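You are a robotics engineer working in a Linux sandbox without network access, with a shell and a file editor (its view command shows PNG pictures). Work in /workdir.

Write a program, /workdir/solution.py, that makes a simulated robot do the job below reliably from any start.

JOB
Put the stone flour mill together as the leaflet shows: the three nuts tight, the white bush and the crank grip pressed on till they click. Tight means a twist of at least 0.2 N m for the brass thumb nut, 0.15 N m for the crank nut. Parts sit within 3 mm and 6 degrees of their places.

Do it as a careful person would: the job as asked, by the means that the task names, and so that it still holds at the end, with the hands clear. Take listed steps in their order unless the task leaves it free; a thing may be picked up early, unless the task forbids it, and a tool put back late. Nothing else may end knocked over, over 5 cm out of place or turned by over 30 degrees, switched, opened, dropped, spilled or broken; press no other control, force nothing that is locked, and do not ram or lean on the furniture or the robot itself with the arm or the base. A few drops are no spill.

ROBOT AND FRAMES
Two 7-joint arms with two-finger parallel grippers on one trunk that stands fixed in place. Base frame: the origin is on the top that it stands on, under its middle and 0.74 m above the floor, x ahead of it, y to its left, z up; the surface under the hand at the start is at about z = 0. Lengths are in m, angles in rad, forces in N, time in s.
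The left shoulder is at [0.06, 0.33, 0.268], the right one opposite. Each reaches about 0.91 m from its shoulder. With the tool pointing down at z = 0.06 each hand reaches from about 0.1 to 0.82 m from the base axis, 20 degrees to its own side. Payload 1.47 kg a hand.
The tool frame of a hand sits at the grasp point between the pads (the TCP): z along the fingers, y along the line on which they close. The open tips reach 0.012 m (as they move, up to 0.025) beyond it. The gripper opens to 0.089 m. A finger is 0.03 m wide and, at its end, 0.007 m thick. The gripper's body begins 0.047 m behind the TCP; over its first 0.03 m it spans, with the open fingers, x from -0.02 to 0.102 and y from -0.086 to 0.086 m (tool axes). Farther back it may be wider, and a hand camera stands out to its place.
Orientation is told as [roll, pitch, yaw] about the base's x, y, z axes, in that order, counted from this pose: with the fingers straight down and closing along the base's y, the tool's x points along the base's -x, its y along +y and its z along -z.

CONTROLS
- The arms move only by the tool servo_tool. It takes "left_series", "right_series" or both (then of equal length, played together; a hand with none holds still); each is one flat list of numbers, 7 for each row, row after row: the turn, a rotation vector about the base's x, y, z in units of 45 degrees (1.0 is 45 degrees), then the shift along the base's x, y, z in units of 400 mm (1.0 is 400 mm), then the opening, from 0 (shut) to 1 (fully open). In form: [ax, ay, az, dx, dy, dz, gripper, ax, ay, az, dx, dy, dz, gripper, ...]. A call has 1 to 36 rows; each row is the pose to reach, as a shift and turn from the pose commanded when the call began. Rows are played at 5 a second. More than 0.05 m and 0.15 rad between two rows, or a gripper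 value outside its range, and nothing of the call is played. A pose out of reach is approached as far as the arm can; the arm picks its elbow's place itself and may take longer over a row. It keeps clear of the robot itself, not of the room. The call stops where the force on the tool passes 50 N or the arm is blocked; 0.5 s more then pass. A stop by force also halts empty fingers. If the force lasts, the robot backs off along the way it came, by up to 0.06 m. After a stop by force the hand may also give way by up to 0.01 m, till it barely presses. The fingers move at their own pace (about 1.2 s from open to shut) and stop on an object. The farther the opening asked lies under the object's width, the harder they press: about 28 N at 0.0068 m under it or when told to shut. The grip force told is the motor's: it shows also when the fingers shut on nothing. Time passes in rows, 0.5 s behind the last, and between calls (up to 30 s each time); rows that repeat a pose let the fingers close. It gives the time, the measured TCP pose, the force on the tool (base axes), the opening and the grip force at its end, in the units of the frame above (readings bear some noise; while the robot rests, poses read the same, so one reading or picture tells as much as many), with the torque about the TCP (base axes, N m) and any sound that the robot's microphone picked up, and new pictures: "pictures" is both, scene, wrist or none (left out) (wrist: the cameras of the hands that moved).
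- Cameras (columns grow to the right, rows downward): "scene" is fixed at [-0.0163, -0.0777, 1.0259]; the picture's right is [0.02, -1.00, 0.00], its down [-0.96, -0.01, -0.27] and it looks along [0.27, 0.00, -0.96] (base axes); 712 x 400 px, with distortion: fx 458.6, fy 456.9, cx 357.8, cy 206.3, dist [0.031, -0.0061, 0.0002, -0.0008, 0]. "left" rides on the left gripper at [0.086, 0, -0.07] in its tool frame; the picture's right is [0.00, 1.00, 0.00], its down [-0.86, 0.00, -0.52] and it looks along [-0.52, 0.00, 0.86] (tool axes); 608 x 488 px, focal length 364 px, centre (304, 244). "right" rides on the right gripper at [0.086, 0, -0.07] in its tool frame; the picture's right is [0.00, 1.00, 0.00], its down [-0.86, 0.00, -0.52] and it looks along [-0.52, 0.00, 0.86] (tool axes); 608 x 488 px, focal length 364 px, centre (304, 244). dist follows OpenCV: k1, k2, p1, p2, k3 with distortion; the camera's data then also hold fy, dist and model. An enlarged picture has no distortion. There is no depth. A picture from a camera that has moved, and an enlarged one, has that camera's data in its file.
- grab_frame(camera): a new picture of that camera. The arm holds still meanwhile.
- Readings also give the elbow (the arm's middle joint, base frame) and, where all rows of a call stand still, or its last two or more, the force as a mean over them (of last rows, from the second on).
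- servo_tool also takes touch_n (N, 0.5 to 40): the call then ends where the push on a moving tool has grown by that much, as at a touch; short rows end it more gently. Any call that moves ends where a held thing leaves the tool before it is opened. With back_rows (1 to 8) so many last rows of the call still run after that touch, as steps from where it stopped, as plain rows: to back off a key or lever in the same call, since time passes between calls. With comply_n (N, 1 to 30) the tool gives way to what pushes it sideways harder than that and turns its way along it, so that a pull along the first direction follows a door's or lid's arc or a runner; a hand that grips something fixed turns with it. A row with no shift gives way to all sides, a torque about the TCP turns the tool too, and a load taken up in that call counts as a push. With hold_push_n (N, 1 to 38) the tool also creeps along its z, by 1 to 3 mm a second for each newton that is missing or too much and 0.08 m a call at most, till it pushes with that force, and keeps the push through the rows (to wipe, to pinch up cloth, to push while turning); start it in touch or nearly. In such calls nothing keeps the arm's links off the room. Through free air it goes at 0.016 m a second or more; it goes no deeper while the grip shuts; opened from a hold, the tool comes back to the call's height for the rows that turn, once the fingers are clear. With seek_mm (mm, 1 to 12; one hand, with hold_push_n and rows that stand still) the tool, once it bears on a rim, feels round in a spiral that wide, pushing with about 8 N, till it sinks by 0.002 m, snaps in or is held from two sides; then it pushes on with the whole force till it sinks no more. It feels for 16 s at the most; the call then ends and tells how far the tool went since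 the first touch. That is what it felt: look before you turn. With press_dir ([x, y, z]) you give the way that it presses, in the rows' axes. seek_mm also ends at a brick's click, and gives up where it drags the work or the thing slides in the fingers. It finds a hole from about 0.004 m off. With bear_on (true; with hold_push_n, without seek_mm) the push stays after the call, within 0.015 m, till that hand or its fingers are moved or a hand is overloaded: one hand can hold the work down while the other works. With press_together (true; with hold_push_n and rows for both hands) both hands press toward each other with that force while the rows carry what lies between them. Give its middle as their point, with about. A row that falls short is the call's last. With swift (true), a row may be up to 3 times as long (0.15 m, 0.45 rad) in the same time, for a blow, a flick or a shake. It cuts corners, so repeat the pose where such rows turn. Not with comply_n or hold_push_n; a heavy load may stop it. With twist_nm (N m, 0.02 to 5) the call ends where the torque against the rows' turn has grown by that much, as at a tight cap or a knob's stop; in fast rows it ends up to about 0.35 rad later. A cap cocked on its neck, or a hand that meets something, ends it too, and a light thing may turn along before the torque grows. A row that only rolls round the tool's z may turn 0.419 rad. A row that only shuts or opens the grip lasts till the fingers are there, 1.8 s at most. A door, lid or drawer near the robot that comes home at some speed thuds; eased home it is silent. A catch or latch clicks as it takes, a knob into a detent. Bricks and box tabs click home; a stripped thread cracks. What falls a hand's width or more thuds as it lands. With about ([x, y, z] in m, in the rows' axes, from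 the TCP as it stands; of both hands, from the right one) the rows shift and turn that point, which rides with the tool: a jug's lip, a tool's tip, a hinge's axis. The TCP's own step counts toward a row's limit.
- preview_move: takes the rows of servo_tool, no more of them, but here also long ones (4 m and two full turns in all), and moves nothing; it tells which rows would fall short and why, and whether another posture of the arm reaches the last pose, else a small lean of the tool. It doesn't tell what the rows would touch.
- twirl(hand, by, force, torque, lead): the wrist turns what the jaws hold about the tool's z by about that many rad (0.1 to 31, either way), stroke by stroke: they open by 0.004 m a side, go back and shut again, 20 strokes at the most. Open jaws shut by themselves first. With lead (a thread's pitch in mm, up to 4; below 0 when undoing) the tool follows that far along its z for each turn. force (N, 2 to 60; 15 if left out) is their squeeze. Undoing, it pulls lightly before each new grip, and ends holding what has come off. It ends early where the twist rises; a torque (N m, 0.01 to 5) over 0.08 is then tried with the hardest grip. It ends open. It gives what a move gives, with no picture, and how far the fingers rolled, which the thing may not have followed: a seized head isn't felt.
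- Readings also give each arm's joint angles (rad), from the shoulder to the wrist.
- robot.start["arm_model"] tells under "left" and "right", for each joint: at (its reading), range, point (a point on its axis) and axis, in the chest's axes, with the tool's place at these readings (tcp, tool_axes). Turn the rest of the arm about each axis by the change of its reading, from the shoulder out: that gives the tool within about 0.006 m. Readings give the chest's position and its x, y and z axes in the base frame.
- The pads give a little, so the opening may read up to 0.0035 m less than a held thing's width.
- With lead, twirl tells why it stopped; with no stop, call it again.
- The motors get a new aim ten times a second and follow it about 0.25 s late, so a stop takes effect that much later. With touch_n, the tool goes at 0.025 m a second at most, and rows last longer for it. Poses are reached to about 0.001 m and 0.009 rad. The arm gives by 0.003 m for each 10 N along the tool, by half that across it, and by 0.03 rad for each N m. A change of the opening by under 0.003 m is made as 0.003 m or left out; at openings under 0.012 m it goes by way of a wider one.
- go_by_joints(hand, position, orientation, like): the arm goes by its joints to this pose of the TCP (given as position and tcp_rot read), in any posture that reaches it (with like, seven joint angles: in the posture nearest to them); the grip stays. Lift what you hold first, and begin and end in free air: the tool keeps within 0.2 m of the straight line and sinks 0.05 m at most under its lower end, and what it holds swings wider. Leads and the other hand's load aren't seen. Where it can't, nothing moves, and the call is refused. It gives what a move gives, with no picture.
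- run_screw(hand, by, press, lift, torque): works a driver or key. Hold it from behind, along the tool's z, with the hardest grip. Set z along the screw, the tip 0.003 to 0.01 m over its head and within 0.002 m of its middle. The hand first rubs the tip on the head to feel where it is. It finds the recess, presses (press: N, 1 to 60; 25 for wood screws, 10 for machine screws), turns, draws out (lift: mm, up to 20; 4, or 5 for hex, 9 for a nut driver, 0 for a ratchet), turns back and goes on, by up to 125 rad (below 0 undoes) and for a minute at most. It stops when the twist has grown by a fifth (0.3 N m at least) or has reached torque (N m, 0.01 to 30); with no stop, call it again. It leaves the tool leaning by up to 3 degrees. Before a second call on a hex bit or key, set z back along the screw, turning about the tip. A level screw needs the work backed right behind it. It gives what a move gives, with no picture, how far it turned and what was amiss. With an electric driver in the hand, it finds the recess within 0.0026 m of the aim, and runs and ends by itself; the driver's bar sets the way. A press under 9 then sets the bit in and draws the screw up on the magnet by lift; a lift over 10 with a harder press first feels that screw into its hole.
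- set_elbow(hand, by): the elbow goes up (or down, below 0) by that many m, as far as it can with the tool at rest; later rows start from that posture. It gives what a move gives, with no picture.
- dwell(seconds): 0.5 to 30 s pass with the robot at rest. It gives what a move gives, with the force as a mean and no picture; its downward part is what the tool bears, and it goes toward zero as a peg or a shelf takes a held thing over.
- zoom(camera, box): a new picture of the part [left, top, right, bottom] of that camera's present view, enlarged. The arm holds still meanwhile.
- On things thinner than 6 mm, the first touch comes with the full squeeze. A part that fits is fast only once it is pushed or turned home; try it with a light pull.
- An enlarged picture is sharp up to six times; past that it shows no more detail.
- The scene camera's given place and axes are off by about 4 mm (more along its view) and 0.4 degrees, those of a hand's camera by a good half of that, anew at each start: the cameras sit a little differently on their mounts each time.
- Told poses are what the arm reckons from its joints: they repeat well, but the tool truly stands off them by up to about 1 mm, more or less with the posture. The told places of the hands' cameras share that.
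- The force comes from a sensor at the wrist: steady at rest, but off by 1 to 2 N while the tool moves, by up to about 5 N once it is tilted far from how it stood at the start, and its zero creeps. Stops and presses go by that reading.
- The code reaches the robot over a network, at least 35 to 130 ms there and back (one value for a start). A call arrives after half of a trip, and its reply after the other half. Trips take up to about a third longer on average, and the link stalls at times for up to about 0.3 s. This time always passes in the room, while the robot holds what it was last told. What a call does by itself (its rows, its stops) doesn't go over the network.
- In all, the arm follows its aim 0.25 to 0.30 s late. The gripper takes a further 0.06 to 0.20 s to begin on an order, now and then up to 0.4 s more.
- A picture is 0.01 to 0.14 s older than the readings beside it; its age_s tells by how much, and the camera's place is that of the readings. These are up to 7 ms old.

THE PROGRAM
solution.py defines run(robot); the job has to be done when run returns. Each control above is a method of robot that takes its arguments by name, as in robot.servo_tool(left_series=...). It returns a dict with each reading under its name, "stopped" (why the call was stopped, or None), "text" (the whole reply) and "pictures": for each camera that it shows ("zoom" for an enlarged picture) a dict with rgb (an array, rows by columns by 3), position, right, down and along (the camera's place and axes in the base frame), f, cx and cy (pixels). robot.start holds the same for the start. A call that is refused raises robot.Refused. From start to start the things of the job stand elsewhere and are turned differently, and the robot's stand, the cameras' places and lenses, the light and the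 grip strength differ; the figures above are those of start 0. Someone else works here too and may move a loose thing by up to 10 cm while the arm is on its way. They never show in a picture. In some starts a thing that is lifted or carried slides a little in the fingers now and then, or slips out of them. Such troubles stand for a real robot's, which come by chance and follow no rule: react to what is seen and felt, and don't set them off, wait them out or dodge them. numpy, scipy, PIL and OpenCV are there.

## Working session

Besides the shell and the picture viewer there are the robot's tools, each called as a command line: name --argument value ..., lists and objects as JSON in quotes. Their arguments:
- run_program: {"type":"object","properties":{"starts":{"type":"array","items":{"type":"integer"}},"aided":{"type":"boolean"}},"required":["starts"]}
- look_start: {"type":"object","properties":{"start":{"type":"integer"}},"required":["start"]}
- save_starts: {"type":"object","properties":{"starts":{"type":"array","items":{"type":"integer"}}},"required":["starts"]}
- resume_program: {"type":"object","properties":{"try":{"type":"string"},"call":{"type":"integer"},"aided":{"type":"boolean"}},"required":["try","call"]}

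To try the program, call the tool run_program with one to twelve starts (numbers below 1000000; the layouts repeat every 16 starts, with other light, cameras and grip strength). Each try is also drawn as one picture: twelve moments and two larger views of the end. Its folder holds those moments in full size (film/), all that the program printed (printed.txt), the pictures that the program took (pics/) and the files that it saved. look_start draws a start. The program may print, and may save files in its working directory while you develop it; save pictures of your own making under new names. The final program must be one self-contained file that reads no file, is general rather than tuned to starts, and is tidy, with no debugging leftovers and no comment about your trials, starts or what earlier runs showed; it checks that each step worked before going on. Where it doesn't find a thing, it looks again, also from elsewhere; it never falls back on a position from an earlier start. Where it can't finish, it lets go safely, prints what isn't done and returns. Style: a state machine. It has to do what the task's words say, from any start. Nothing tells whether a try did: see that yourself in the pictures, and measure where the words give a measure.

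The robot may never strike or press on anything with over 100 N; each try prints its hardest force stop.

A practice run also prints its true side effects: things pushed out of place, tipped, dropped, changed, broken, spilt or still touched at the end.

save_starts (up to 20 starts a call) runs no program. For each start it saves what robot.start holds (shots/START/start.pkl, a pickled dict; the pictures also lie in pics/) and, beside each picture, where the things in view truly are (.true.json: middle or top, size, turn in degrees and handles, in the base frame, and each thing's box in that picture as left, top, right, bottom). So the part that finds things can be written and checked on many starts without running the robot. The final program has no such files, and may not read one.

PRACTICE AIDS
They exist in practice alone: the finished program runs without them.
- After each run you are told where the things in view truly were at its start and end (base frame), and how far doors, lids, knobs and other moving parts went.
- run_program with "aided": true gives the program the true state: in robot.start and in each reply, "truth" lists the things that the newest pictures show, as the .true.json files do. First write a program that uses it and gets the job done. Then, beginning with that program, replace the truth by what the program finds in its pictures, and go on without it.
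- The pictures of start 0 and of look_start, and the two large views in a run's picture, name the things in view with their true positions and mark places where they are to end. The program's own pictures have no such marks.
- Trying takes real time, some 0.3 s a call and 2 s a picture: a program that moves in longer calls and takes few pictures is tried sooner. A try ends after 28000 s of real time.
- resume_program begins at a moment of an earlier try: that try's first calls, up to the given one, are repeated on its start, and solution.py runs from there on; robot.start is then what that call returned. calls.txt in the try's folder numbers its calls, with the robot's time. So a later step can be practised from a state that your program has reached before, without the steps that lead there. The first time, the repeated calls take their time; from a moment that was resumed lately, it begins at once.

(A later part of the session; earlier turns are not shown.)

run_program --starts '[48,49,50,51,52,53,54,55,56,57,58,59]'

```text
start 48: the program ran to its end; ended at 408 s after 261 calls; force stops 0; side effects: none; picture: runs/031_start48/film.png
truly, at the start (base frame, m): mill base middle [0.313, 0.021, 0.06], turned 7.0 degrees; flour drawer middle [0.187, -0.285, 0.017], turned -141.0 degrees; cork pad middle [0.133, 0.039, 0.004], turned 16.0 degrees; stone spring middle [0.182, 0.167, 0.008], turned 134.0 degrees; runner stone middle [0.103, 0.164, 0.01], turned -118.0 degrees; stone casing middle [0.588, 0.067, 0.026], turned -161.0 degrees; mill pillar middle [0.32, -0.136, 0.027], turned 153.0 degrees; mill pillar middle [0.317, -0.077, 0.027], turned 51.0 degrees; mill bridge middle [0.481, 0.043, 0.004], turned 79.0 degrees; grain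 hopper middle [0.375, -0.322, 0.028], turned -171.0 degrees; hopper lid middle [0.319, -0.222, 0.007], turned 124.0 degrees; drive shaft middle [0.377, 0.125, 0.062], turned -120.0 degrees; mill crank middle [0.413, -0.182, 0.013], turned -87.0 degrees; crank washer middle [0.453, 0.235, 0.003], turned -80.0 degrees; brass thumb nut middle [0.075, -0.087, 0.009], turned 62.0 degrees; brass thumb nut middle [0.206, -0.181, 0.009], turned -85.0 degrees
truly, at the end (base frame, m): mill base middle [0.313, 0.021, 0.06], turned 7.0 degrees; flour drawer middle [0.319, -0.044, 0.024], turned 6.0 degrees; cork pad middle [0.313, 0.021, 0.055], turned -8.0 degrees; stone spring middle [0.182, 0.167, 0.008], turned 134.0 degrees; runner stone middle [0.103, 0.164, 0.01], turned -118.0 degrees; stone casing middle [0.588, 0.067, 0.026], turned -161.0 degrees; mill pillar middle [0.185, -0.103, 0.027], turned -177.0 degrees; mill pillar middle [0.185, -0.039, 0.027], turned 51.0 degrees; mill bridge middle [0.481, 0.043, 0.004], turned 79.0 degrees; grain hopper middle [0.375, -0.322, 0.028], turned -171.0 degrees; hopper lid middle [0.319, -0.222, 0.007], turned 124.0 degrees; drive shaft middle [0.377, 0.125, 0.062], turned -120.0 degrees; mill crank middle [0.413, -0.182, 0.013], turned -87.0 degrees; brass thumb nut middle [0.075, -0.087, 0.009], turned 62.0 degrees; brass thumb nut middle [0.206, -0.181, 0.009], turned -85.0 degrees; shaft bush middle [0.394, -0.09, 0.008], turned -124.0 degrees
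not done: the drawer is not made fast

start 49: the program ran to its end; ended at 407 s after 283 calls; force stops 0; side effects: none; picture: runs/031_start49/film.png
truly, at the start (base frame, m): mill base middle [0.359, 0.025, 0.06], turned -86.0 degrees; flour drawer middle [0.121, -0.011, 0.017], turned 88.0 degrees; cork pad middle [0.183, 0.135, 0.004], turned 169.0 degrees; bed stone middle [0.049, 0.16, 0.008], turned -69.0 degrees; stone spring middle [0.426, 0.338, 0.008], turned -161.0 degrees; runner stone middle [0.579, 0.121, 0.01], turned 179.0 degrees; stone casing middle [0.308, 0.233, 0.026], turned -158.0 degrees; mill pillar middle [0.279, -0.079, 0.027], turned 80.0 degrees; mill pillar middle [0.494, -0.041, 0.027], turned -86.0 degrees; mill bridge middle [0.264, 0.35, 0.004], turned -2.0 degrees; grain hopper middle [0.479, 0.156, 0.028], turned 150.0 degrees; hopper lid middle [0.425, -0.242, 0.007], turned -95.0 degrees; drive shaft middle [0.453, 0.065, 0.062], turned -77.0 degrees; mill crank middle [0.303, -0.166, 0.013], turned 43.0 degrees; crank washer middle [0.442, 0.423, 0.003], turned -1.0 degrees; brass thumb nut middle [0.262, 0.044, 0.009], turned 31.0 degrees
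truly, at the end (base frame, m): mill base middle [0.359, 0.025, 0.06], turned -86.0 degrees; flour drawer middle [0.424, -0.137, 0.017], turned -120.0 degrees; stone spring middle [0.426, 0.338, 0.008], turned -161.0 degrees; mill pillar middle [0.494, -0.041, 0.027], turned -86.0 degrees; mill bridge middle [0.264, 0.35, 0.004], turned -2.0 degrees; grain hopper middle [0.479, 0.156, 0.028], turned 150.0 degrees; hopper lid middle [0.425, -0.242, 0.007], turned -95.0 degrees; drive shaft middle [0.453, 0.065, 0.062], turned -77.0 degrees; mill crank middle [0.235, -0.219, 0.013], turned 44.0 degrees; crank washer middle [0.442, 0.423, 0.003], turned -1.0 degrees; brass thumb nut middle [0.059, -0.137, 0.009], turned 71.0 degrees; docker frame middle [0.333, 0.637, 0.088], turned -90.0 degrees; warmer pane middle [0.3, -0.67, 0.054], turned -90.0 degrees; warmer pane middle [0.255, -0.67, 0.054], turned -90.0 degrees; warmer pane middle [0.345, -0.67, 0.054], turned -90.0 degrees; warmer pane middle [0.39, -0.67, 0.054], turned -90.0 degrees
not done: the drawer is not fitted

start 50: the program ran to its end; ended at 370 s after 248 calls; force stops 0; side effects: none; picture: runs/031_start50/film.png
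truly, at the start (base frame, m): mill base middle [0.324, 0.064, 0.06], turned -20.0 degrees; flour drawer middle [0.327, -0.062, 0.017], turned -87.0 degrees; cork pad middle [0.333, 0.209, 0.004], turned -18.0 degrees; bed stone middle [0.446, 0.229, 0.008], turned -96.0 degrees; runner stone middle [0.45, -0.051, 0.01], turned -81.0 degrees; stone casing middle [0.198, 0.26, 0.026], turned 26.0 degrees; mill pillar middle [0.134, -0.251, 0.027], turned -5.0 degrees; mill pillar middle [0.144, -0.204, 0.027], turned -9.0 degrees; mill bridge middle [0.48, 0.355, 0.004], turned -73.0 degrees; grain hopper middle [0.12, 0.001, 0.028], turned 83.0 degrees; hopper lid middle [0.374, -0.192, 0.007], turned -28.0 degrees; drive shaft middle [0.471, 0.11, 0.062], turned -66.0 degrees; mill crank middle [0.411, -0.287, 0.013], turned 156.0 degrees; crank washer middle [0.203, 0.432, 0.003], turned 87.0 degrees; brass thumb nut middle [0.508, -0.298, 0.009], turned 2.0 degrees; brass thumb nut middle [0.161, -0.141, 0.009], turned 153.0 degrees
truly, at the end (base frame, m): mill base middle [0.324, 0.064, 0.06], turned -20.0 degrees; flour drawer middle [0.328, 0.216, 0.017], turned 30.0 degrees; cork pad middle [0.324, 0.064, 0.055], turned -22.0 degrees; bed stone middle [0.446, 0.229, 0.008], turned -96.0 degrees; runner stone middle [0.45, -0.051, 0.01], turned -81.0 degrees; stone casing middle [0.198, 0.26, 0.026], turned 26.0 degrees; mill pillar middle [0.134, -0.251, 0.027], turned -5.0 degrees; mill pillar middle [0.144, -0.204, 0.027], turned -9.0 degrees; mill bridge middle [0.48, 0.355, 0.004], turned -73.0 degrees; grain hopper middle [0.12, 0.001, 0.028], turned 83.0 degrees; hopper lid middle [0.374, -0.192, 0.007], turned -28.0 degrees; drive shaft middle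 [0.471, 0.11, 0.062], turned -66.0 degrees; mill crank middle [0.411, -0.287, 0.013], turned 156.0 degrees; crank washer middle [0.203, 0.432, 0.003], turned 87.0 degrees; brass thumb nut middle [0.508, -0.298, 0.009], turned 2.0 degrees; brass thumb nut middle [0.161, -0.141, 0.009], turned 153.0 degrees
not done: the drawer is not fitted

start 51: the program crashed; ended at 86 s after 39 calls; force stops 0; side effects: fm base is still touched; picture: runs/031_start51/film.png
truly, at the start (base frame, m): mill base middle [0.353, -0.084, 0.06], turned 114.0 degrees; flour drawer middle [0.298, -0.255, 0.017], turned 88.0 degrees; cork pad middle [0.156, 0.273, 0.004], turned 73.0 degrees; bed stone middle [0.163, 0.0, 0.008], turned 26.0 degrees; stone spring middle [0.426, 0.22, 0.008], turned 138.0 degrees; runner stone middle [0.493, 0.282, 0.01], turned -140.0 degrees; stone casing middle [0.416, 0.081, 0.026], turned -83.0 degrees; mill pillar middle [0.428, -0.282, 0.027], turned 139.0 degrees; mill pillar middle [0.387, -0.283, 0.027], turned 53.0 degrees; mill bridge middle [0.547, 0.113, 0.004], turned 44.0 degrees; grain hopper middle [0.115, -0.082, 0.028], turned -1.0 degrees; hopper lid middle [0.188, -0.405, 0.007], turned 26.0 degrees; drive shaft middle [0.477, -0.045, 0.062], turned -64.0 degrees; mill crank middle [0.429, -0.221, 0.013], turned 151.0 degrees; crank washer middle [0.204, 0.141, 0.003], turned -126.0 degrees; brass thumb nut middle [0.214, -0.157, 0.009], turned 72.0 degrees
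truly, at the end (base frame, m): mill base middle [0.353, -0.084, 0.06], turned 114.0 degrees; flour drawer middle [0.298, -0.255, 0.017], turned 88.0 degrees; cork pad middle [0.156, 0.273, 0.004], turned 73.0 degrees; bed stone middle [0.163, 0.0, 0.008], turned 26.0 degrees; stone casing middle [0.416, 0.081, 0.026], turned -83.0 degrees; mill pillar middle [0.428, -0.282, 0.027], turned 139.0 degrees; mill pillar middle [0.387, -0.283, 0.027], turned 53.0 degrees; mill bridge middle [0.547, 0.113, 0.004], turned 44.0 degrees; grain hopper middle [0.115, -0.082, 0.028], turned -1.0 degrees; hopper lid middle [0.188, -0.405, 0.007], turned 26.0 degrees; drive shaft middle [0.477, -0.045, 0.062], turned -64.0 degrees; mill crank middle [0.429, -0.221, 0.013], turned 151.0 degrees; crank washer middle [0.204, 0.141, 0.003], turned -126.0 degrees; brass thumb nut middle [0.214, -0.157, 0.009], turned 72.0 degrees; brass thumb nut middle [0.193, -0.084, 0.009], turned -1.0 degrees; shaft bush middle [0.272, -0.398, 0.008], turned -82.0 degrees
Traceback (most recent call last):
  File "solution.py", line 2486, in run
    job.run(State.CHOOSE) if job else Job(robot).run()
                                      ~~~~~~~~~~~~~~^^
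  File "solution.py", line 1831, in run
    state = getattr(self, state.name.lower())()
  File "solution.py", line 2454, in traced
    if name == 'grasp': print('    width %.1f' % (e.arm.width / MM), 'F', e.arm.force, 'grip', e.arm.reply[e.arm.side + '_gripper_force'], 'off', (e.arm.in_hand.p - e.grasp.inverse.p) / MM)
                                                                                                                                                   ^^^^^^^^^^^^^^^
AttributeError: 'NoneType' object has no attribute 'p'

start 52: the program ran to its end; ended at 374 s after 262 calls; force stops 0; side effects: none; picture: runs/031_start52/film.png
truly, at the start (base frame, m): mill base middle [0.351, 0.034, 0.06], turned -91.0 degrees; flour drawer middle [0.21, -0.175, 0.017], turned -88.0 degrees; cork pad middle [0.244, -0.087, 0.004], turned 160.0 degrees; bed stone middle [0.204, 0.232, 0.008], turned 166.0 degrees; stone spring middle [0.367, 0.357, 0.008], turned 139.0 degrees; runner stone middle [0.301, 0.318, 0.01], turned -53.0 degrees; stone casing middle [0.303, 0.214, 0.026], turned -118.0 degrees; mill pillar middle [0.209, -0.34, 0.027], turned 119.0 degrees; mill pillar middle [0.3, -0.258, 0.027], turned -79.0 degrees; mill bridge middle [0.413, 0.24, 0.004], turned -67.0 degrees; grain hopper middle [0.133, -0.025, 0.028], turned 25.0 degrees; hopper lid middle [0.385, -0.365, 0.007], turned -179.0 degrees; drive shaft middle [0.489, 0.081, 0.062], turned -56.0 degrees; mill crank middle [0.4, -0.173, 0.013], turned 34.0 degrees; crank washer middle [0.272, 0.06, 0.003], turned 35.0 degrees; brass thumb nut middle [0.166, -0.254, 0.009], turned 156.0 degrees
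truly, at the end (base frame, m): mill base middle [0.351, 0.034, 0.06], turned -91.0 degrees; flour drawer middle [0.28, -0.137, 0.017], turned -60.0 degrees; cork pad middle [0.351, 0.034, 0.055], turned 159.0 degrees; bed stone middle [0.204, 0.232, 0.008], turned 166.0 degrees; stone spring middle [0.367, 0.357, 0.008], turned 139.0 degrees; runner stone middle [0.301, 0.318, 0.01], turned -53.0 degrees; stone casing middle [0.303, 0.214, 0.026], turned -118.0 degrees; mill pillar middle [0.3, -0.258, 0.027], turned -79.0 degrees; mill bridge middle [0.413, 0.24, 0.004], turned -67.0 degrees; grain hopper middle [0.133, -0.025, 0.028], turned 25.0 degrees; hopper lid middle [0.385, -0.365, 0.007], turned -179.0 degrees; drive shaft middle [0.489, 0.081, 0.062], turned -56.0 degrees; mill crank middle [0.4, -0.173, 0.013], turned 34.0 degrees; crank washer middle [0.36, 0.168, 0.003], turned -26.0 degrees; brass thumb nut middle [0.166, -0.254, 0.009], turned 156.0 degrees; brass thumb nut middle [0.415, -0.25, 0.009], turned 152.0 degrees
not done: the drawer is not fitted

start 53: the program crashed; ended at 88 s after 41 calls; force stops 0; side effects: fm base is still touched; picture: runs/031_start53/film.png
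truly, at the start (base frame, m): mill base middle [0.221, 0.074, 0.06], turned -171.0 degrees; flour drawer middle [0.287, -0.107, 0.017], turned 2.0 degrees; cork pad middle [0.424, -0.14, 0.004], turned 174.0 degrees; bed stone middle [0.354, 0.379, 0.008], turned 152.0 degrees; runner stone middle [0.195, 0.328, 0.01], turned -25.0 degrees; stone casing middle [0.52, 0.075, 0.026], turned -96.0 degrees; mill pillar middle [0.359, -0.095, 0.027], turned 112.0 degrees; mill bridge middle [0.425, 0.103, 0.004], turned 100.0 degrees; grain hopper middle [0.3, -0.335, 0.028], turned 52.0 degrees; hopper lid middle [0.124, -0.219, 0.007], turned -172.0 degrees; drive shaft middle [0.416, -0.008, 0.062], turned -87.0 degrees; mill crank middle [0.341, -0.217, 0.013], turned -9.0 degrees; crank washer middle [0.325, 0.278, 0.003], turned 33.0 degrees; brass thumb nut middle [0.192, -0.224, 0.009], turned 18.0 degrees; brass thumb nut middle [0.316, -0.412, 0.009], turned -12.0 degrees; shaft bush middle [0.372, -0.354, 0.008], turned 95.0 degrees
truly, at the end (base frame, m): mill base middle [0.221, 0.074, 0.06], turned -171.0 degrees; flour drawer middle [0.287, -0.107, 0.017], turned 2.0 degrees; cork pad middle [0.424, -0.14, 0.004], turned 174.0 degrees; bed stone middle [0.354, 0.379, 0.008], turned 152.0 degrees; runner stone middle [0.195, 0.328, 0.01], turned -25.0 degrees; stone casing middle [0.52, 0.075, 0.026], turned -96.0 degrees; mill pillar middle [0.359, -0.095, 0.027], turned 112.0 degrees; mill pillar middle [0.107, 0.006, 0.027], turned -91.0 degrees; mill bridge middle [0.425, 0.103, 0.004], turned 100.0 degrees; grain hopper middle [0.3, -0.335, 0.028], turned 52.0 degrees; hopper lid middle [0.124, -0.219, 0.007], turned -172.0 degrees; drive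 shaft middle [0.416, -0.008, 0.062], turned -87.0 degrees; mill crank middle [0.341, -0.217, 0.013], turned -9.0 degrees; crank washer middle [0.325, 0.278, 0.003], turned 33.0 degrees; brass thumb nut middle [0.192, -0.224, 0.009], turned 18.0 degrees; brass thumb nut middle [0.316, -0.412, 0.009], turned -12.0 degrees
Traceback (most recent call last):
  File "solution.py", line 2486, in run
    job.run(State.CHOOSE) if job else Job(robot).run()
                                      ~~~~~~~~~~~~~~^^
  File "solution.py", line 1831, in run
    state = getattr(self, state.name.lower())()
  File "solution.py", line 2454, in traced
    if name == 'grasp': print('    width %.1f' % (e.arm.width / MM), 'F', e.arm.force, 'grip', e.arm.reply[e.arm.side + '_gripper_force'], 'off', (e.arm.in_hand.p - e.grasp.inverse.p) / MM)
                                                                                                                                                   ^^^^^^^^^^^^^^^
AttributeError: 'NoneType' object has no attribute 'p'

start 54: the program crashed; ended at 86 s after 39 calls; force stops 0; side effects: fm base is still touched; picture: runs/031_start54/film.png
truly, at the start (base frame, m): mill base middle [0.58, -0.131, 0.06], turned 9.0 degrees; flour drawer middle [0.273, -0.432, 0.017], turned -20.0 degrees; cork pad middle [0.386, 0.087, 0.004], turned 108.0 degrees; bed stone middle [0.297, 0.131, 0.008], turned 11.0 degrees; stone spring middle [0.538, 0.025, 0.008], turned -172.0 degrees; runner stone middle [0.161, -0.041, 0.01], turned -32.0 degrees; stone casing middle [0.299, -0.161, 0.026], turned -31.0 degrees; mill pillar middle [0.234, -0.653, 0.027], turned 158.0 degrees; mill pillar middle [0.236, -0.567, 0.027], turned 80.0 degrees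; mill bridge middle [0.203, -0.225, 0.004], turned 82.0 degrees; grain hopper middle [0.419, -0.565, 0.028], turned -5.0 degrees; hopper lid middle [0.073, -0.534, 0.007], turned 65.0 degrees; drive shaft middle [0.473, -0.232, 0.062], turned -78.0 degrees; mill crank middle [0.477, -0.429, 0.013], turned -98.0 degrees; crank washer middle [0.511, 0.129, 0.003], turned 140.0 degrees; brass thumb nut middle [0.156, -0.43, 0.009], turned 168.0 degrees
truly, at the end (base frame, m): mill base middle [0.58, -0.131, 0.06], turned 9.0 degrees; flour drawer middle [0.273, -0.432, 0.017], turned -20.0 degrees; cork pad middle [0.386, 0.087, 0.004], turned 108.0 degrees; bed stone middle [0.297, 0.131, 0.008], turned 11.0 degrees; stone spring middle [0.538, 0.025, 0.008], turned -172.0 degrees; runner stone middle [0.161, -0.041, 0.01], turned -32.0 degrees; stone casing middle [0.299, -0.161, 0.026], turned -31.0 degrees; mill pillar middle [0.234, -0.653, 0.027], turned 158.0 degrees; mill pillar middle [0.236, -0.567, 0.027], turned 80.0 degrees; mill bridge middle [0.203, -0.225, 0.004], turned 82.0 degrees; grain hopper middle [0.419, -0.565, 0.028], turned -5.0 degrees; hopper lid middle [0.073, -0.534, 0.007], turned 65.0 degrees; drive shaft middle [0.473, -0.232, 0.062], turned -78.0 degrees; mill crank middle [0.477, -0.429, 0.013], turned -98.0 degrees; crank washer middle [0.511, 0.129, 0.003], turned 140.0 degrees; brass thumb nut middle [0.156, -0.43, 0.009], turned 168.0 degrees
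Traceback (most recent call last):
  File "solution.py", line 2486, in run
    job.run(State.CHOOSE) if job else Job(robot).run()
                                      ~~~~~~~~~~~~~~^^
  File "solution.py", line 1831, in run
    state = getattr(self, state.name.lower())()
  File "solution.py", line 2454, in traced
    if name == 'grasp': print('    width %.1f' % (e.arm.width / MM), 'F', e.arm.force, 'grip', e.arm.reply[e.arm.side + '_gripper_force'], 'off', (e.arm.in_hand.p - e.grasp.inverse.p) / MM)
                                                                                                                                                   ^^^^^^^^^^^^^^^
AttributeError: 'NoneType' object has no attribute 'p'

start 55: the program ran to its end; ended at 338 s after 193 calls; force stops 0; side effects: none; picture: runs/031_start55/film.png
truly, at the start (base frame, m): mill base middle [0.351, -0.073, 0.06], turned -97.0 degrees; flour drawer middle [0.08, -0.141, 0.017], turned -177.0 degrees; cork pad middle [0.121, -0.006, 0.004], turned 172.0 degrees; bed stone middle [0.202, 0.277, 0.008], turned 52.0 degrees; stone spring middle [0.338, 0.211, 0.008], turned 166.0 degrees; runner stone middle [0.345, 0.139, 0.01], turned -106.0 degrees; stone casing middle [0.227, -0.048, 0.026], turned -55.0 degrees; mill pillar middle [0.476, -0.137, 0.027], turned -95.0 degrees; mill pillar middle [0.388, -0.272, 0.027], turned -179.0 degrees; mill bridge middle [0.421, 0.273, 0.004], turned -88.0 degrees; grain hopper middle [0.445, -0.398, 0.028], turned 116.0 degrees; hopper lid middle [0.293, -0.433, 0.007], turned -123.0 degrees; drive shaft middle [0.449, -0.066, 0.062], turned -82.0 degrees; mill crank middle [0.497, 0.026, 0.013], turned 102.0 degrees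; crank washer middle [0.558, 0.068, 0.003], turned -152.0 degrees; brass thumb nut middle [0.348, -0.271, 0.009], turned 173.0 degrees
truly, at the end (base frame, m): mill base middle [0.351, -0.073, 0.06], turned -97.0 degrees; flour drawer middle [0.08, -0.141, 0.017], turned -177.0 degrees; cork pad middle [0.351, -0.072, 0.055], turned 106.0 degrees; runner stone middle [0.345, 0.139, 0.01], turned -106.0 degrees; stone casing middle [0.249, -0.216, 0.026], turned -55.0 degrees; mill pillar middle [0.476, -0.137, 0.027], turned -95.0 degrees; mill pillar middle [0.388, -0.272, 0.027], turned -179.0 degrees; grain hopper middle [0.445, -0.398, 0.028], turned 116.0 degrees; hopper lid middle [0.293, -0.433, 0.007], turned -123.0 degrees; drive shaft middle [0.449, -0.066, 0.062], turned -82.0 degrees; mill crank middle [0.497, 0.026, 0.013], turned 102.0 degrees; crank washer middle [0.558, 0.068, 0.003], turned -152.0 degrees; brass thumb nut middle [0.348, -0.271, 0.009], turned 173.0 degrees; brass thumb nut middle [0.201, -0.312, 0.009], turned 119.0 degrees; shaft bush middle [0.394, -0.326, 0.008], turned 106.0 degrees; crank nut middle [0.335, 0.351, 0.009], turned -102.0 degrees
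not done: the drawer is not fitted

start 56: the program ran to its end; ended at 480 s after 328 calls; force stops 0; side effects: none; picture: runs/031_start56/film.png
truly, at the start (base frame, m): mill base middle [0.366, 0.172, 0.06], turned -89.0 degrees; flour drawer middle [0.145, -0.162, 0.017], turned -114.0 degrees; cork pad middle [0.249, 0.068, 0.004], turned -82.0 degrees; bed stone middle [0.143, 0.237, 0.008], turned -118.0 degrees; stone spring middle [0.2, 0.217, 0.008], turned 132.0 degrees; runner stone middle [0.259, 0.166, 0.01], turned 95.0 degrees; stone casing middle [0.171, 0.457, 0.026], turned -124.0 degrees; mill pillar middle [0.413, 0.031, 0.027], turned 16.0 degrees; mill pillar middle [0.47, -0.032, 0.027], turned 89.0 degrees; mill bridge middle [0.328, 0.408, 0.004], turned 160.0 degrees; grain hopper middle [0.117, -0.002, 0.028], turned 116.0 degrees; hopper lid middle [0.483, 0.131, 0.007], turned 83.0 degrees; drive shaft middle [0.5, 0.225, 0.062], turned -105.0 degrees; mill crank middle [0.298, -0.056, 0.013], turned 161.0 degrees; crank washer middle [0.442, 0.461, 0.003], turned -50.0 degrees; brass thumb nut middle [0.335, 0.004, 0.009], turned 142.0 degrees
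truly, at the end (base frame, m): mill base middle [0.366, 0.172, 0.06], turned -89.0 degrees; flour drawer middle [0.265, -0.152, 0.017], turned -120.0 degrees; cork pad middle [0.366, 0.172, 0.055], turned 10.0 degrees; bed stone middle [0.143, 0.237, 0.008], turned -118.0 degrees; stone spring middle [0.327, 0.299, 0.008], turned -107.0 degrees; runner stone middle [0.232, 0.024, 0.01], turned 149.0 degrees; stone casing middle [0.171, 0.457, 0.026], turned -124.0 degrees; mill pillar middle [0.413, 0.031, 0.027], turned 16.0 degrees; mill pillar middle [0.47, -0.032, 0.027], turned 89.0 degrees; mill bridge middle [0.328, 0.408, 0.004], turned 160.0 degrees; grain hopper middle [0.117, -0.002, 0.028], turned 116.0 degrees; hopper lid middle [0.483, 0.131, 0.007], turned 83.0 degrees; drive shaft middle [0.5, 0.225, 0.062], turned -105.0 degrees; mill crank middle [0.298, -0.056, 0.013], turned 161.0 degrees; crank washer middle [0.442, 0.461, 0.003], turned -50.0 degrees; brass thumb nut middle [0.335, 0.004, 0.009], turned 142.0 degrees
not done: the drawer is not fitted

start 57: the program ran to its end; ended at 381 s after 257 calls; force stops 0; side effects: none; picture: runs/031_start57/film.png
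truly, at the start (base frame, m): mill base middle [0.284, 0.123, 0.06], turned -85.0 degrees; flour drawer middle [0.15, -0.087, 0.017], turned 150.0 degrees; cork pad middle [0.271, -0.038, 0.004], turned -85.0 degrees; bed stone middle [0.373, 0.294, 0.008], turned -40.0 degrees; stone spring middle [0.194, 0.134, 0.008], turned 142.0 degrees; runner stone middle [0.483, 0.313, 0.01], turned -174.0 degrees; stone casing middle [0.247, 0.359, 0.026], turned 128.0 degrees; mill pillar middle [0.518, -0.094, 0.027], turned 150.0 degrees; mill bridge middle [0.612, 0.293, 0.004], turned 146.0 degrees; grain hopper middle [0.388, 0.153, 0.028], turned -163.0 degrees; hopper lid middle [0.47, 0.033, 0.007], turned 12.0 degrees; drive shaft middle [0.499, 0.138, 0.062], turned -56.0 degrees; mill crank middle [0.453, -0.069, 0.013], turned 107.0 degrees; crank washer middle [0.133, 0.175, 0.003], turned -59.0 degrees; brass thumb nut middle [0.34, -0.153, 0.009], turned 130.0 degrees; brass thumb nut middle [0.49, -0.21, 0.009], turned 77.0 degrees
truly, at the end (base frame, m): mill base middle [0.284, 0.123, 0.06], turned -85.0 degrees; flour drawer middle [0.248, -0.055, 0.017], turned -120.0 degrees; cork pad middle [0.284, 0.123, 0.055], turned -80.0 degrees; bed stone middle [0.373, 0.294, 0.008], turned -40.0 degrees; runner stone middle [0.483, 0.313, 0.01], turned -174.0 degrees; stone casing middle [0.247, 0.359, 0.026], turned 128.0 degrees; mill pillar middle [0.518, -0.094, 0.027], turned 150.0 degrees; mill bridge middle [0.612, 0.293, 0.004], turned 146.0 degrees; grain hopper middle [0.388, 0.153, 0.028], turned -163.0 degrees; hopper lid middle [0.47, 0.033, 0.007], turned 12.0 degrees; drive shaft middle [0.499, 0.138, 0.062], turned -56.0 degrees; mill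 crank middle [0.453, -0.069, 0.013], turned 107.0 degrees; brass thumb nut middle [0.34, -0.153, 0.009], turned 130.0 degrees; brass thumb nut middle [0.49, -0.21, 0.009], turned 77.0 degrees; shaft bush middle [0.368, -0.1, 0.008], turned 41.0 degrees; crank nut middle [0.495, 0.21, 0.009], turned 162.0 degrees
not done: the drawer is not fitted

start 58: the program ran to its end; ended at 390 s after 264 calls; force stops 0; side effects: none; picture: runs/031_start58/film.png
truly, at the start (base frame, m): mill base middle [0.339, 0.04, 0.06], turned 153.0 degrees; flour drawer middle [0.273, -0.085, 0.017], turned -90.0 degrees; cork pad middle [0.482, 0.234, 0.004], turned 94.0 degrees; bed stone middle [0.215, 0.185, 0.008], turned 15.0 degrees; stone spring middle [0.215, 0.013, 0.008], turned 168.0 degrees; runner stone middle [0.455, -0.097, 0.01], turned -6.0 degrees; stone casing middle [0.211, 0.306, 0.026], turned -99.0 degrees; mill pillar middle [0.289, 0.179, 0.027], turned 103.0 degrees; mill pillar middle [0.292, -0.172, 0.027], turned 179.0 degrees; mill bridge middle [0.656, 0.267, 0.004], turned 117.0 degrees; hopper lid middle [0.388, -0.22, 0.007], turned 40.0 degrees; drive shaft middle [0.498, 0.099, 0.062], turned -83.0 degrees; mill crank middle [0.411, -0.322, 0.013], turned 45.0 degrees; crank washer middle [0.37, 0.311, 0.003], turned 136.0 degrees; brass thumb nut middle [0.462, -0.156, 0.009], turned -28.0 degrees; shaft bush middle [0.296, -0.294, 0.008], turned 160.0 degrees
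truly, at the end (base frame, m): mill base middle [0.339, 0.04, 0.06], turned 153.0 degrees; flour drawer middle [0.264, -0.072, 0.017], turned 120.0 degrees; cork pad middle [0.339, 0.039, 0.055], turned 69.0 degrees; bed stone middle [0.215, 0.185, 0.008], turned 15.0 degrees; stone spring middle [0.215, 0.013, 0.008], turned 168.0 degrees; runner stone middle [0.455, -0.097, 0.01], turned -6.0 degrees; stone casing middle [0.211, 0.306, 0.026], turned -99.0 degrees; mill pillar middle [0.289, 0.179, 0.027], turned 103.0 degrees; mill pillar middle [0.292, -0.172, 0.027], turned 179.0 degrees; mill bridge middle [0.656, 0.267, 0.004], turned 117.0 degrees; grain hopper middle [0.164, -0.124, 0.028], turned -10.0 degrees; hopper lid middle [0.388, -0.22, 0.007], turned 40.0 degrees; drive shaft middle [0.498, 0.099, 0.062], turned -83.0 degrees; mill crank middle [0.411, -0.322, 0.013], turned 45.0 degrees; crank washer middle [0.37, 0.311, 0.003], turned 136.0 degrees; brass thumb nut middle [0.462, -0.156, 0.009], turned -28.0 degrees
not done: the drawer is not fitted

start 59: the program ran to its end; ended at 306 s after 159 calls; force stops 0; side effects: none; picture: runs/031_start59/film.png
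truly, at the start (base frame, m): mill base middle [0.084, -0.158, 0.06], turned -153.0 degrees; flour drawer middle [0.242, -0.098, 0.017], turned -81.0 degrees; cork pad middle [0.382, -0.035, 0.004], turned -75.0 degrees; bed stone middle [0.615, 0.354, 0.008], turned 162.0 degrees; stone spring middle [0.315, 0.414, 0.008], turned 125.0 degrees; runner stone middle [0.165, 0.257, 0.01], turned -152.0 degrees; stone casing middle [0.296, 0.195, 0.026], turned 91.0 degrees; mill pillar middle [0.473, -0.046, 0.027], turned 66.0 degrees; mill bridge middle [0.467, 0.262, 0.004], turned -86.0 degrees; grain hopper middle [0.259, 0.106, 0.028], turned 78.0 degrees; hopper lid middle [0.304, -0.231, 0.007], turned -179.0 degrees; drive shaft middle [0.471, 0.017, 0.062], turned -123.0 degrees; mill crank middle [0.462, -0.135, 0.013], turned -45.0 degrees; crank washer middle [0.451, 0.108, 0.003], turned 37.0 degrees; brass thumb nut middle [0.387, -0.262, 0.009], turned -69.0 degrees; brass thumb nut middle [0.184, -0.014, 0.009], turned -47.0 degrees
truly, at the end (base frame, m): mill base middle [0.163, -0.121, 0.06], turned -159.0 degrees; flour drawer middle [0.361, 0.072, 0.017], turned -90.0 degrees; cork pad middle [0.382, -0.035, 0.004], turned -75.0 degrees; stone spring middle [0.315, 0.414, 0.008], turned 125.0 degrees; runner stone middle [0.165, 0.257, 0.01], turned -152.0 degrees; stone casing middle [0.296, 0.195, 0.026], turned 91.0 degrees; mill pillar middle [0.473, -0.046, 0.027], turned 66.0 degrees; mill pillar middle [0.217, -0.294, 0.027], turned 147.0 degrees; mill bridge middle [0.467, 0.262, 0.004], turned -86.0 degrees; grain hopper middle [0.259, 0.106, 0.028], turned 78.0 degrees; drive shaft middle [0.471, 0.017, 0.062], turned -123.0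 degrees; mill crank middle [0.462, -0.135, 0.013], turned -45.0 degrees; crank washer middle [0.451, 0.108, 0.003], turned 37.0 degrees; brass thumb nut middle [0.184, -0.014, 0.009], turned -47.0 degrees; shaft bush middle [0.388, -0.139, 0.008], turned -94.0 degrees; crank nut middle [0.254, 0.023, 0.009], turned -174.0 degrees
not done: the cork pad is not fitted
```

```bash
cd /workdir/runs; grep -v "^    thing" 031_start48/log.txt | cut -c1-200 | awk '/errand drawer.*SEAT/{f=1} f' | head -64; echo; grep -v "^    thing" 031_start50/log.txt | cut -c1-200 | awk '/errand drawer.*SEAT/{f=1} f' | head -40
```

```text
  errand drawer left from [ 263.53 -327.62   16.3 ] to SEAT ease 0.59 w 57.8 lean 0.00 q7 2.3 -0.5
LOCATE  [call 90 t 150 real 262]
REFUSED go_by_joints {'hand': array('left', dtype='<U4'), 'position': array([ 0.26, -0.3 ,  0.26]), 'orientation': array([-0. ,  0. , -2.1]), 'like': array([1.27, 0.77, 0.  , 0.85, 0.  , 1.53, 2.31])}
    fit 023 drawer       d [ 9.4  10.11  0.  ] turn [-0.  -0.   0.4] share 0.21 n 522
    fit 024 drawer       d [-0.2  -7.13  0.  ] turn [-0.   0.   3.7] share 0.19 n 604
SEARCH  [call 98 t 169 real 278]
drawer: the drawer is not where it was
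SURVEY  [call 98 t 169 real 278]
    cpu 3.5
[call 134 t 226] 
CHOOSE  [call 134 t 226 real 345]
  errand drawer right from [ 201.51 -270.36   16.3 ] to [ 285.69 -340.52    0.  ] ease 1.08 w 57.8 lean 0.40 q7 -0.3 0.2
LOCATE  [call 134 t 226 real 345]
    fit 025 drawer       d [-0.01 -0.87 -0.  ] turn [-0.  0. -0.] share 0.78 n 504
    fit 026 drawer       d [ -5.46 -11.35  -0.  ] turn [ 0.  -0.   0.1] share 0.38 n 577
GRASP  [call 137 t 233 real 350]
    fit 027 drawer       d [-0.33  0.1  -0.  ] turn [ 0.  -0.  -0.2] share 0.69 n 383
    fit 028 drawer       d [ 0.11  0.01 -0.16] turn [-0.1  0.2  0.1] share 0.71 n 377
    width 57.6 F [ 0.3  1.1 -0.1] grip 26.6 off [-0.19  0.01  0.05]
SET_DOWN  [call 141 t 240 real 356]
    fit 029 drawer       d [-0.01 -0.01 -0.04] turn [ 0.1  0.1 -0.1] share 0.80 n 374
    fit 030 drawer       d [ 0.08 -0.37 -0.  ] turn [-0.  -0.   0.1] share 0.82 n 505
[call 146 t 247] 
CHOOSE  [call 146 t 247 real 366]
  errand drawer left from [ 264.08 -328.37   16.3 ] to SEAT ease 0.55 w 57.8 lean 0.00 q7 0.7 -0.5
LOCATE  [call 146 t 247 real 366]
    fit 031 drawer       d [ 1.   -0.16 -0.  ] turn [ 0.   0.  -0.1] share 0.90 n 527
    fit 032 drawer       d [-10.6    6.51  -0.  ] turn [-0.  -0.  -0.1] share 0.42 n 604
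GRASP  [call 153 t 260 real 377]
    fit 033 drawer       d [ 0.52  0.33 -0.  ] turn [-0. -0.  0.] share 0.78 n 502
    fit 034 drawer       d [-0.15  0.02  0.21] turn [0.  0.1 0.1] share 0.76 n 502
    width 57.6 F [-0.1  0.5 -0.9] grip 26.1 off [ 0.14 -0.13 -0.49]
ALIGN  [call 157 t 266 real 385]
    fit 035 drawer       d [-0.01 -0.02  0.04] turn [-0.1  0.  -0.1] share 0.83 n 502
    fit 036 base         d [ 0.02  0.96 -0.  ] turn [-0.   0.  -0.1] share 0.92 n 477
SLIDE  [call 162 t 273 real 394]
    fit 037 drawer       d [-0.14 -0.05  0.18] turn [-0.  0.  0.] share 0.81 n 502
    -- [  3.65 -29.93   1.9 ] F [-0.2 -1.4  1.4] stopped in row 20 (left hand): the force on the tool changed by as much as was asked; the commanded pose now lies on the row's line, as far along as th
drawer: it stuck 30 mm before its place
    at [   0.05 -138.68    6.86] seat [  0. -45.   5.] F [-0.3  0.1 -0.8]
ALIGN  [call 168 t 282 real 406]
    fit 038 drawer       d [-0.01 -0.02  0.05] turn [-0.   0.  -0.1] share 0.82 n 502
    fit 039 base         d [ 0.08 -0.02 -0.  ] turn [ 0.  0. -0.] share 0.88 n 481
SLIDE  [call 173 t 285 real 411]
    fit 040 drawer       d [-0.14 -0.04  0.2 ] turn [-0.  0.  0.] share 0.80 n 502
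    -- [  3.28 -27.51   1.8 ] F [-0.6  1.2  2.7] stopped in row 19 (left hand): the force on the tool changed by as much as was asked; the commanded pose now lies on the row's line, as far along as th
drawer: it stuck 27 mm before its place
    at [  -0.13 -140.16    7.16] seat [  0. -45.   5.] F [-0.3  0.3 -1.2]
RECOVER  [call 179 t 295 real 420]
SET_DOWN  [call 180 t 296 real 421]
    fit 041 drawer       d [-0.01 -0.05  0.01] turn [-0.1 -0.  -0. ] share 0.85 n 502
    fit 042 drawer       d [ 0.84  0.09 -0.  ] turn [-0.   0.  -0.1] share 0.91 n 525
[call 187 t 307] 
CHOOSE  [call 187 t 307 real 433]
  errand drawer left from [264.84 152.09  16.3 ] to SEAT ease 0.72 w 57.8 lean 0.00 q7 -0.3 -0.5
LOCATE  [call 187 t 307 real 433]
    fit 043 drawer       d [ 0.04 -0.04 -0.  ] turn [ 0.  0. -0.] share 0.92 n 525
    fit 044 drawer       d [-6.56 11.4  -0.  ] turn [-0.  -0.  -0.1] share 0.45 n 602
GRASP  [call 189 t 308 real 434]
    fit 045 drawer       d [ 0.01 -0.87 -0.  ] turn [-0.  -0.   0.1] share 0.84 n 503
    fit 046 drawer       d [-0.09 -0.03  0.17] turn [-0.1  0.1  0. ] share 0.81 n 502
    width 57.6 F [-0.3  0.  -1.2] grip 26.0 off [ 0.21 -0.21  0.31]
ALIGN  [call 193 t 315 real 442]
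    fit 047 drawer       d [ 0.04  0.05 -0.03] turn [ 0. -0. -0.] share 0.82 n 502

  errand drawer left from [327.44 -62.    16.3 ] to SEAT ease 1.10 w 57.8 lean 0.00 q7 -2.1 -1.0
LOCATE  [call 53 t 103 real 190]
    fit 010 drawer       d [-0.41  0.04  0.  ] turn [ 0. -0. -0.] share 0.85 n 527
    fit 011 drawer       d [11.61  0.73 -0.  ] turn [-0.   0.  -0.1] share 0.41 n 604
GRASP  [call 61 t 119 real 205]
    fit 012 drawer       d [-0.65 -0.88 -0.  ] turn [-0.   0.  -0.1] share 0.75 n 504
    fit 013 drawer       d [-0.29  0.1   0.28] turn [ 0.1 -0.1 -0. ] share 0.78 n 488
    width 57.6 F [-0.1 -0.1 -0.1] grip 26.9 off [0.86 0.3  0.35]
ALIGN  [call 65 t 126 real 213]
    fit 014 drawer       d [-0.03 -0.07 -0.01] turn [-0.  0. -0.] share 0.73 n 495
    fit 015 base         d [-0.06  0.29 -0.  ] turn [ 0.   0.  -0.2] share 0.76 n 463
SLIDE  [call 70 t 130 real 219]
    fit 016 drawer       d [-0.05 -0.03  0.14] turn [ 0.   0.2 -0. ] share 0.70 n 488
    -- [-10.59 -28.71   1.6 ] F [-0.5  0.7  2.8] stopped in row 19 (left hand): the force on the tool changed by as much as was asked; the commanded pose now lies on the row's line, as far along as th
drawer: it stuck 30 mm before its place
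    at [  -0.26 -140.26    6.6 ] seat [  0. -45.   5.] F [-0.3  0.5 -0.1]
ALIGN  [call 76 t 140 real 227]
    fit 017 drawer       d [-0.05 -0.06  0.01] turn [-0.  0. -0.] share 0.75 n 491
    fit 018 base         d [-0.97 -1.    0.  ] turn [-0.  0. -0.] share 0.88 n 470
SLIDE  [call 81 t 143 real 232]
    fit 019 drawer       d [-0.01 -0.01  0.12] turn [ 0.   0.2 -0.1] share 0.72 n 487
    -- [ -9.89 -27.62   1.8 ] F [-0.4  0.4  0.5] stopped in row 19 (left hand): the force on the tool changed by as much as was asked; the commanded pose now lies on the row's line, as far along as th
drawer: it stuck 29 mm before its place
    at [  -0.72 -139.82    7.4 ] seat [  0. -45.   5.] F [-0.2  0.3 -0.3]
ALIGN  [call 87 t 154 real 245]
    fit 020 drawer       d [-0.05 -0.07  0.01] turn [-0.  0. -0.] share 0.76 n 497
    fit 021 base         d [-0.14 -0.34  0.  ] turn [-0. -0. -0.] share 0.87 n 468
SLIDE  [call 92 t 157 real 250]
    fit 022 drawer       d [ 0.   -0.02  0.11] turn [ 0.   0.2 -0. ] share 0.73 n 487
    -- [ -9.85 -27.47   1.6 ] F [-1.1  0.8  2.9] stopped in row 19 (left hand): the force on the tool changed by as much as was asked; the commanded pose now lies on the row's line, as far along as th
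drawer: it stuck 29 mm before its place
    at [  -0.79 -139.48    6.3 ] seat [  0. -45.   5.] F [-0.1  0.2  0. ]
RECOVER  [call 98 t 168 real 265]
SET_DOWN  [call 99 t 168 real 266]
    fit 023 drawer       d [-0.14 -0.04  0.06] turn [-0. -0. -0.] share 0.75 n 489
    fit 024 drawer       d [-0.18 -0.4  -0.  ] turn [0.  0.  0.2] share 0.79 n 527
[call 106 t 179] 
CHOOSE  [call 106 t 179 real 280]
  errand drawer left from [327.82 215.6   16.3 ] to SEAT ease 1.16 w 57.8 lean 0.00 q7 -0.6 -1.0
LOCATE  [call 106 t 179 real 280]
```

```bash
cd /workdir; ls; ls work work/src; wc -l work/src/*.py work/devlog.py; ls runs | tail -20
```

```text
pics
runs
shots
solution.py
start0
work
work:
a.txt
b.txt
build.py
bundle.py
cache
d1.txt
d2.txt
dev.py
devlog.py
dry.py
e1.py
e2.py
e3.py
e4.py
e5.py
e6.py
e7.py
ed.py
exp10.py
exp6.py
exp9.py
explib.py
fake.py
leaf_a.png
leaf_b.png
leaf_c.png
ls.py
m.png
m1.png
old
ortho.py
run11.py
run12.py
run9.py
src
sv.py
t1.py
t10.py
t11.py
t12.py
t13.py
t14.py
t15.py
t16.py
t2.py
t20.py
t21.py
t22.py
t3.py
t4.py
t5.py
t6.py
t7.py
t8.py
t9.py
why.py
x_base.py

work/src:
a_geometry.py
b_vision.py
c_parts.py
d_arm.py
e_room.py
f_find.py
g_plan.py
h_job.py
z_run.py
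   276 work/src/a_geometry.py
   193 work/src/b_vision.py
   173 work/src/c_parts.py
   285 work/src/d_arm.py
   268 work/src/e_room.py
   271 work/src/f_find.py
   331 work/src/g_plan.py
   552 work/src/h_job.py
     4 work/src/z_run.py
   131 work/devlog.py
  2484 total
028_start38
028_start39
028_start40
028_start41
028_start42
028_start43
029_start38
030_start38
031_start48
031_start49
031_start50
031_start51
031_start52
031_start53
031_start54
031_start55
031_start56
031_start57
031_start58
031_start59
```

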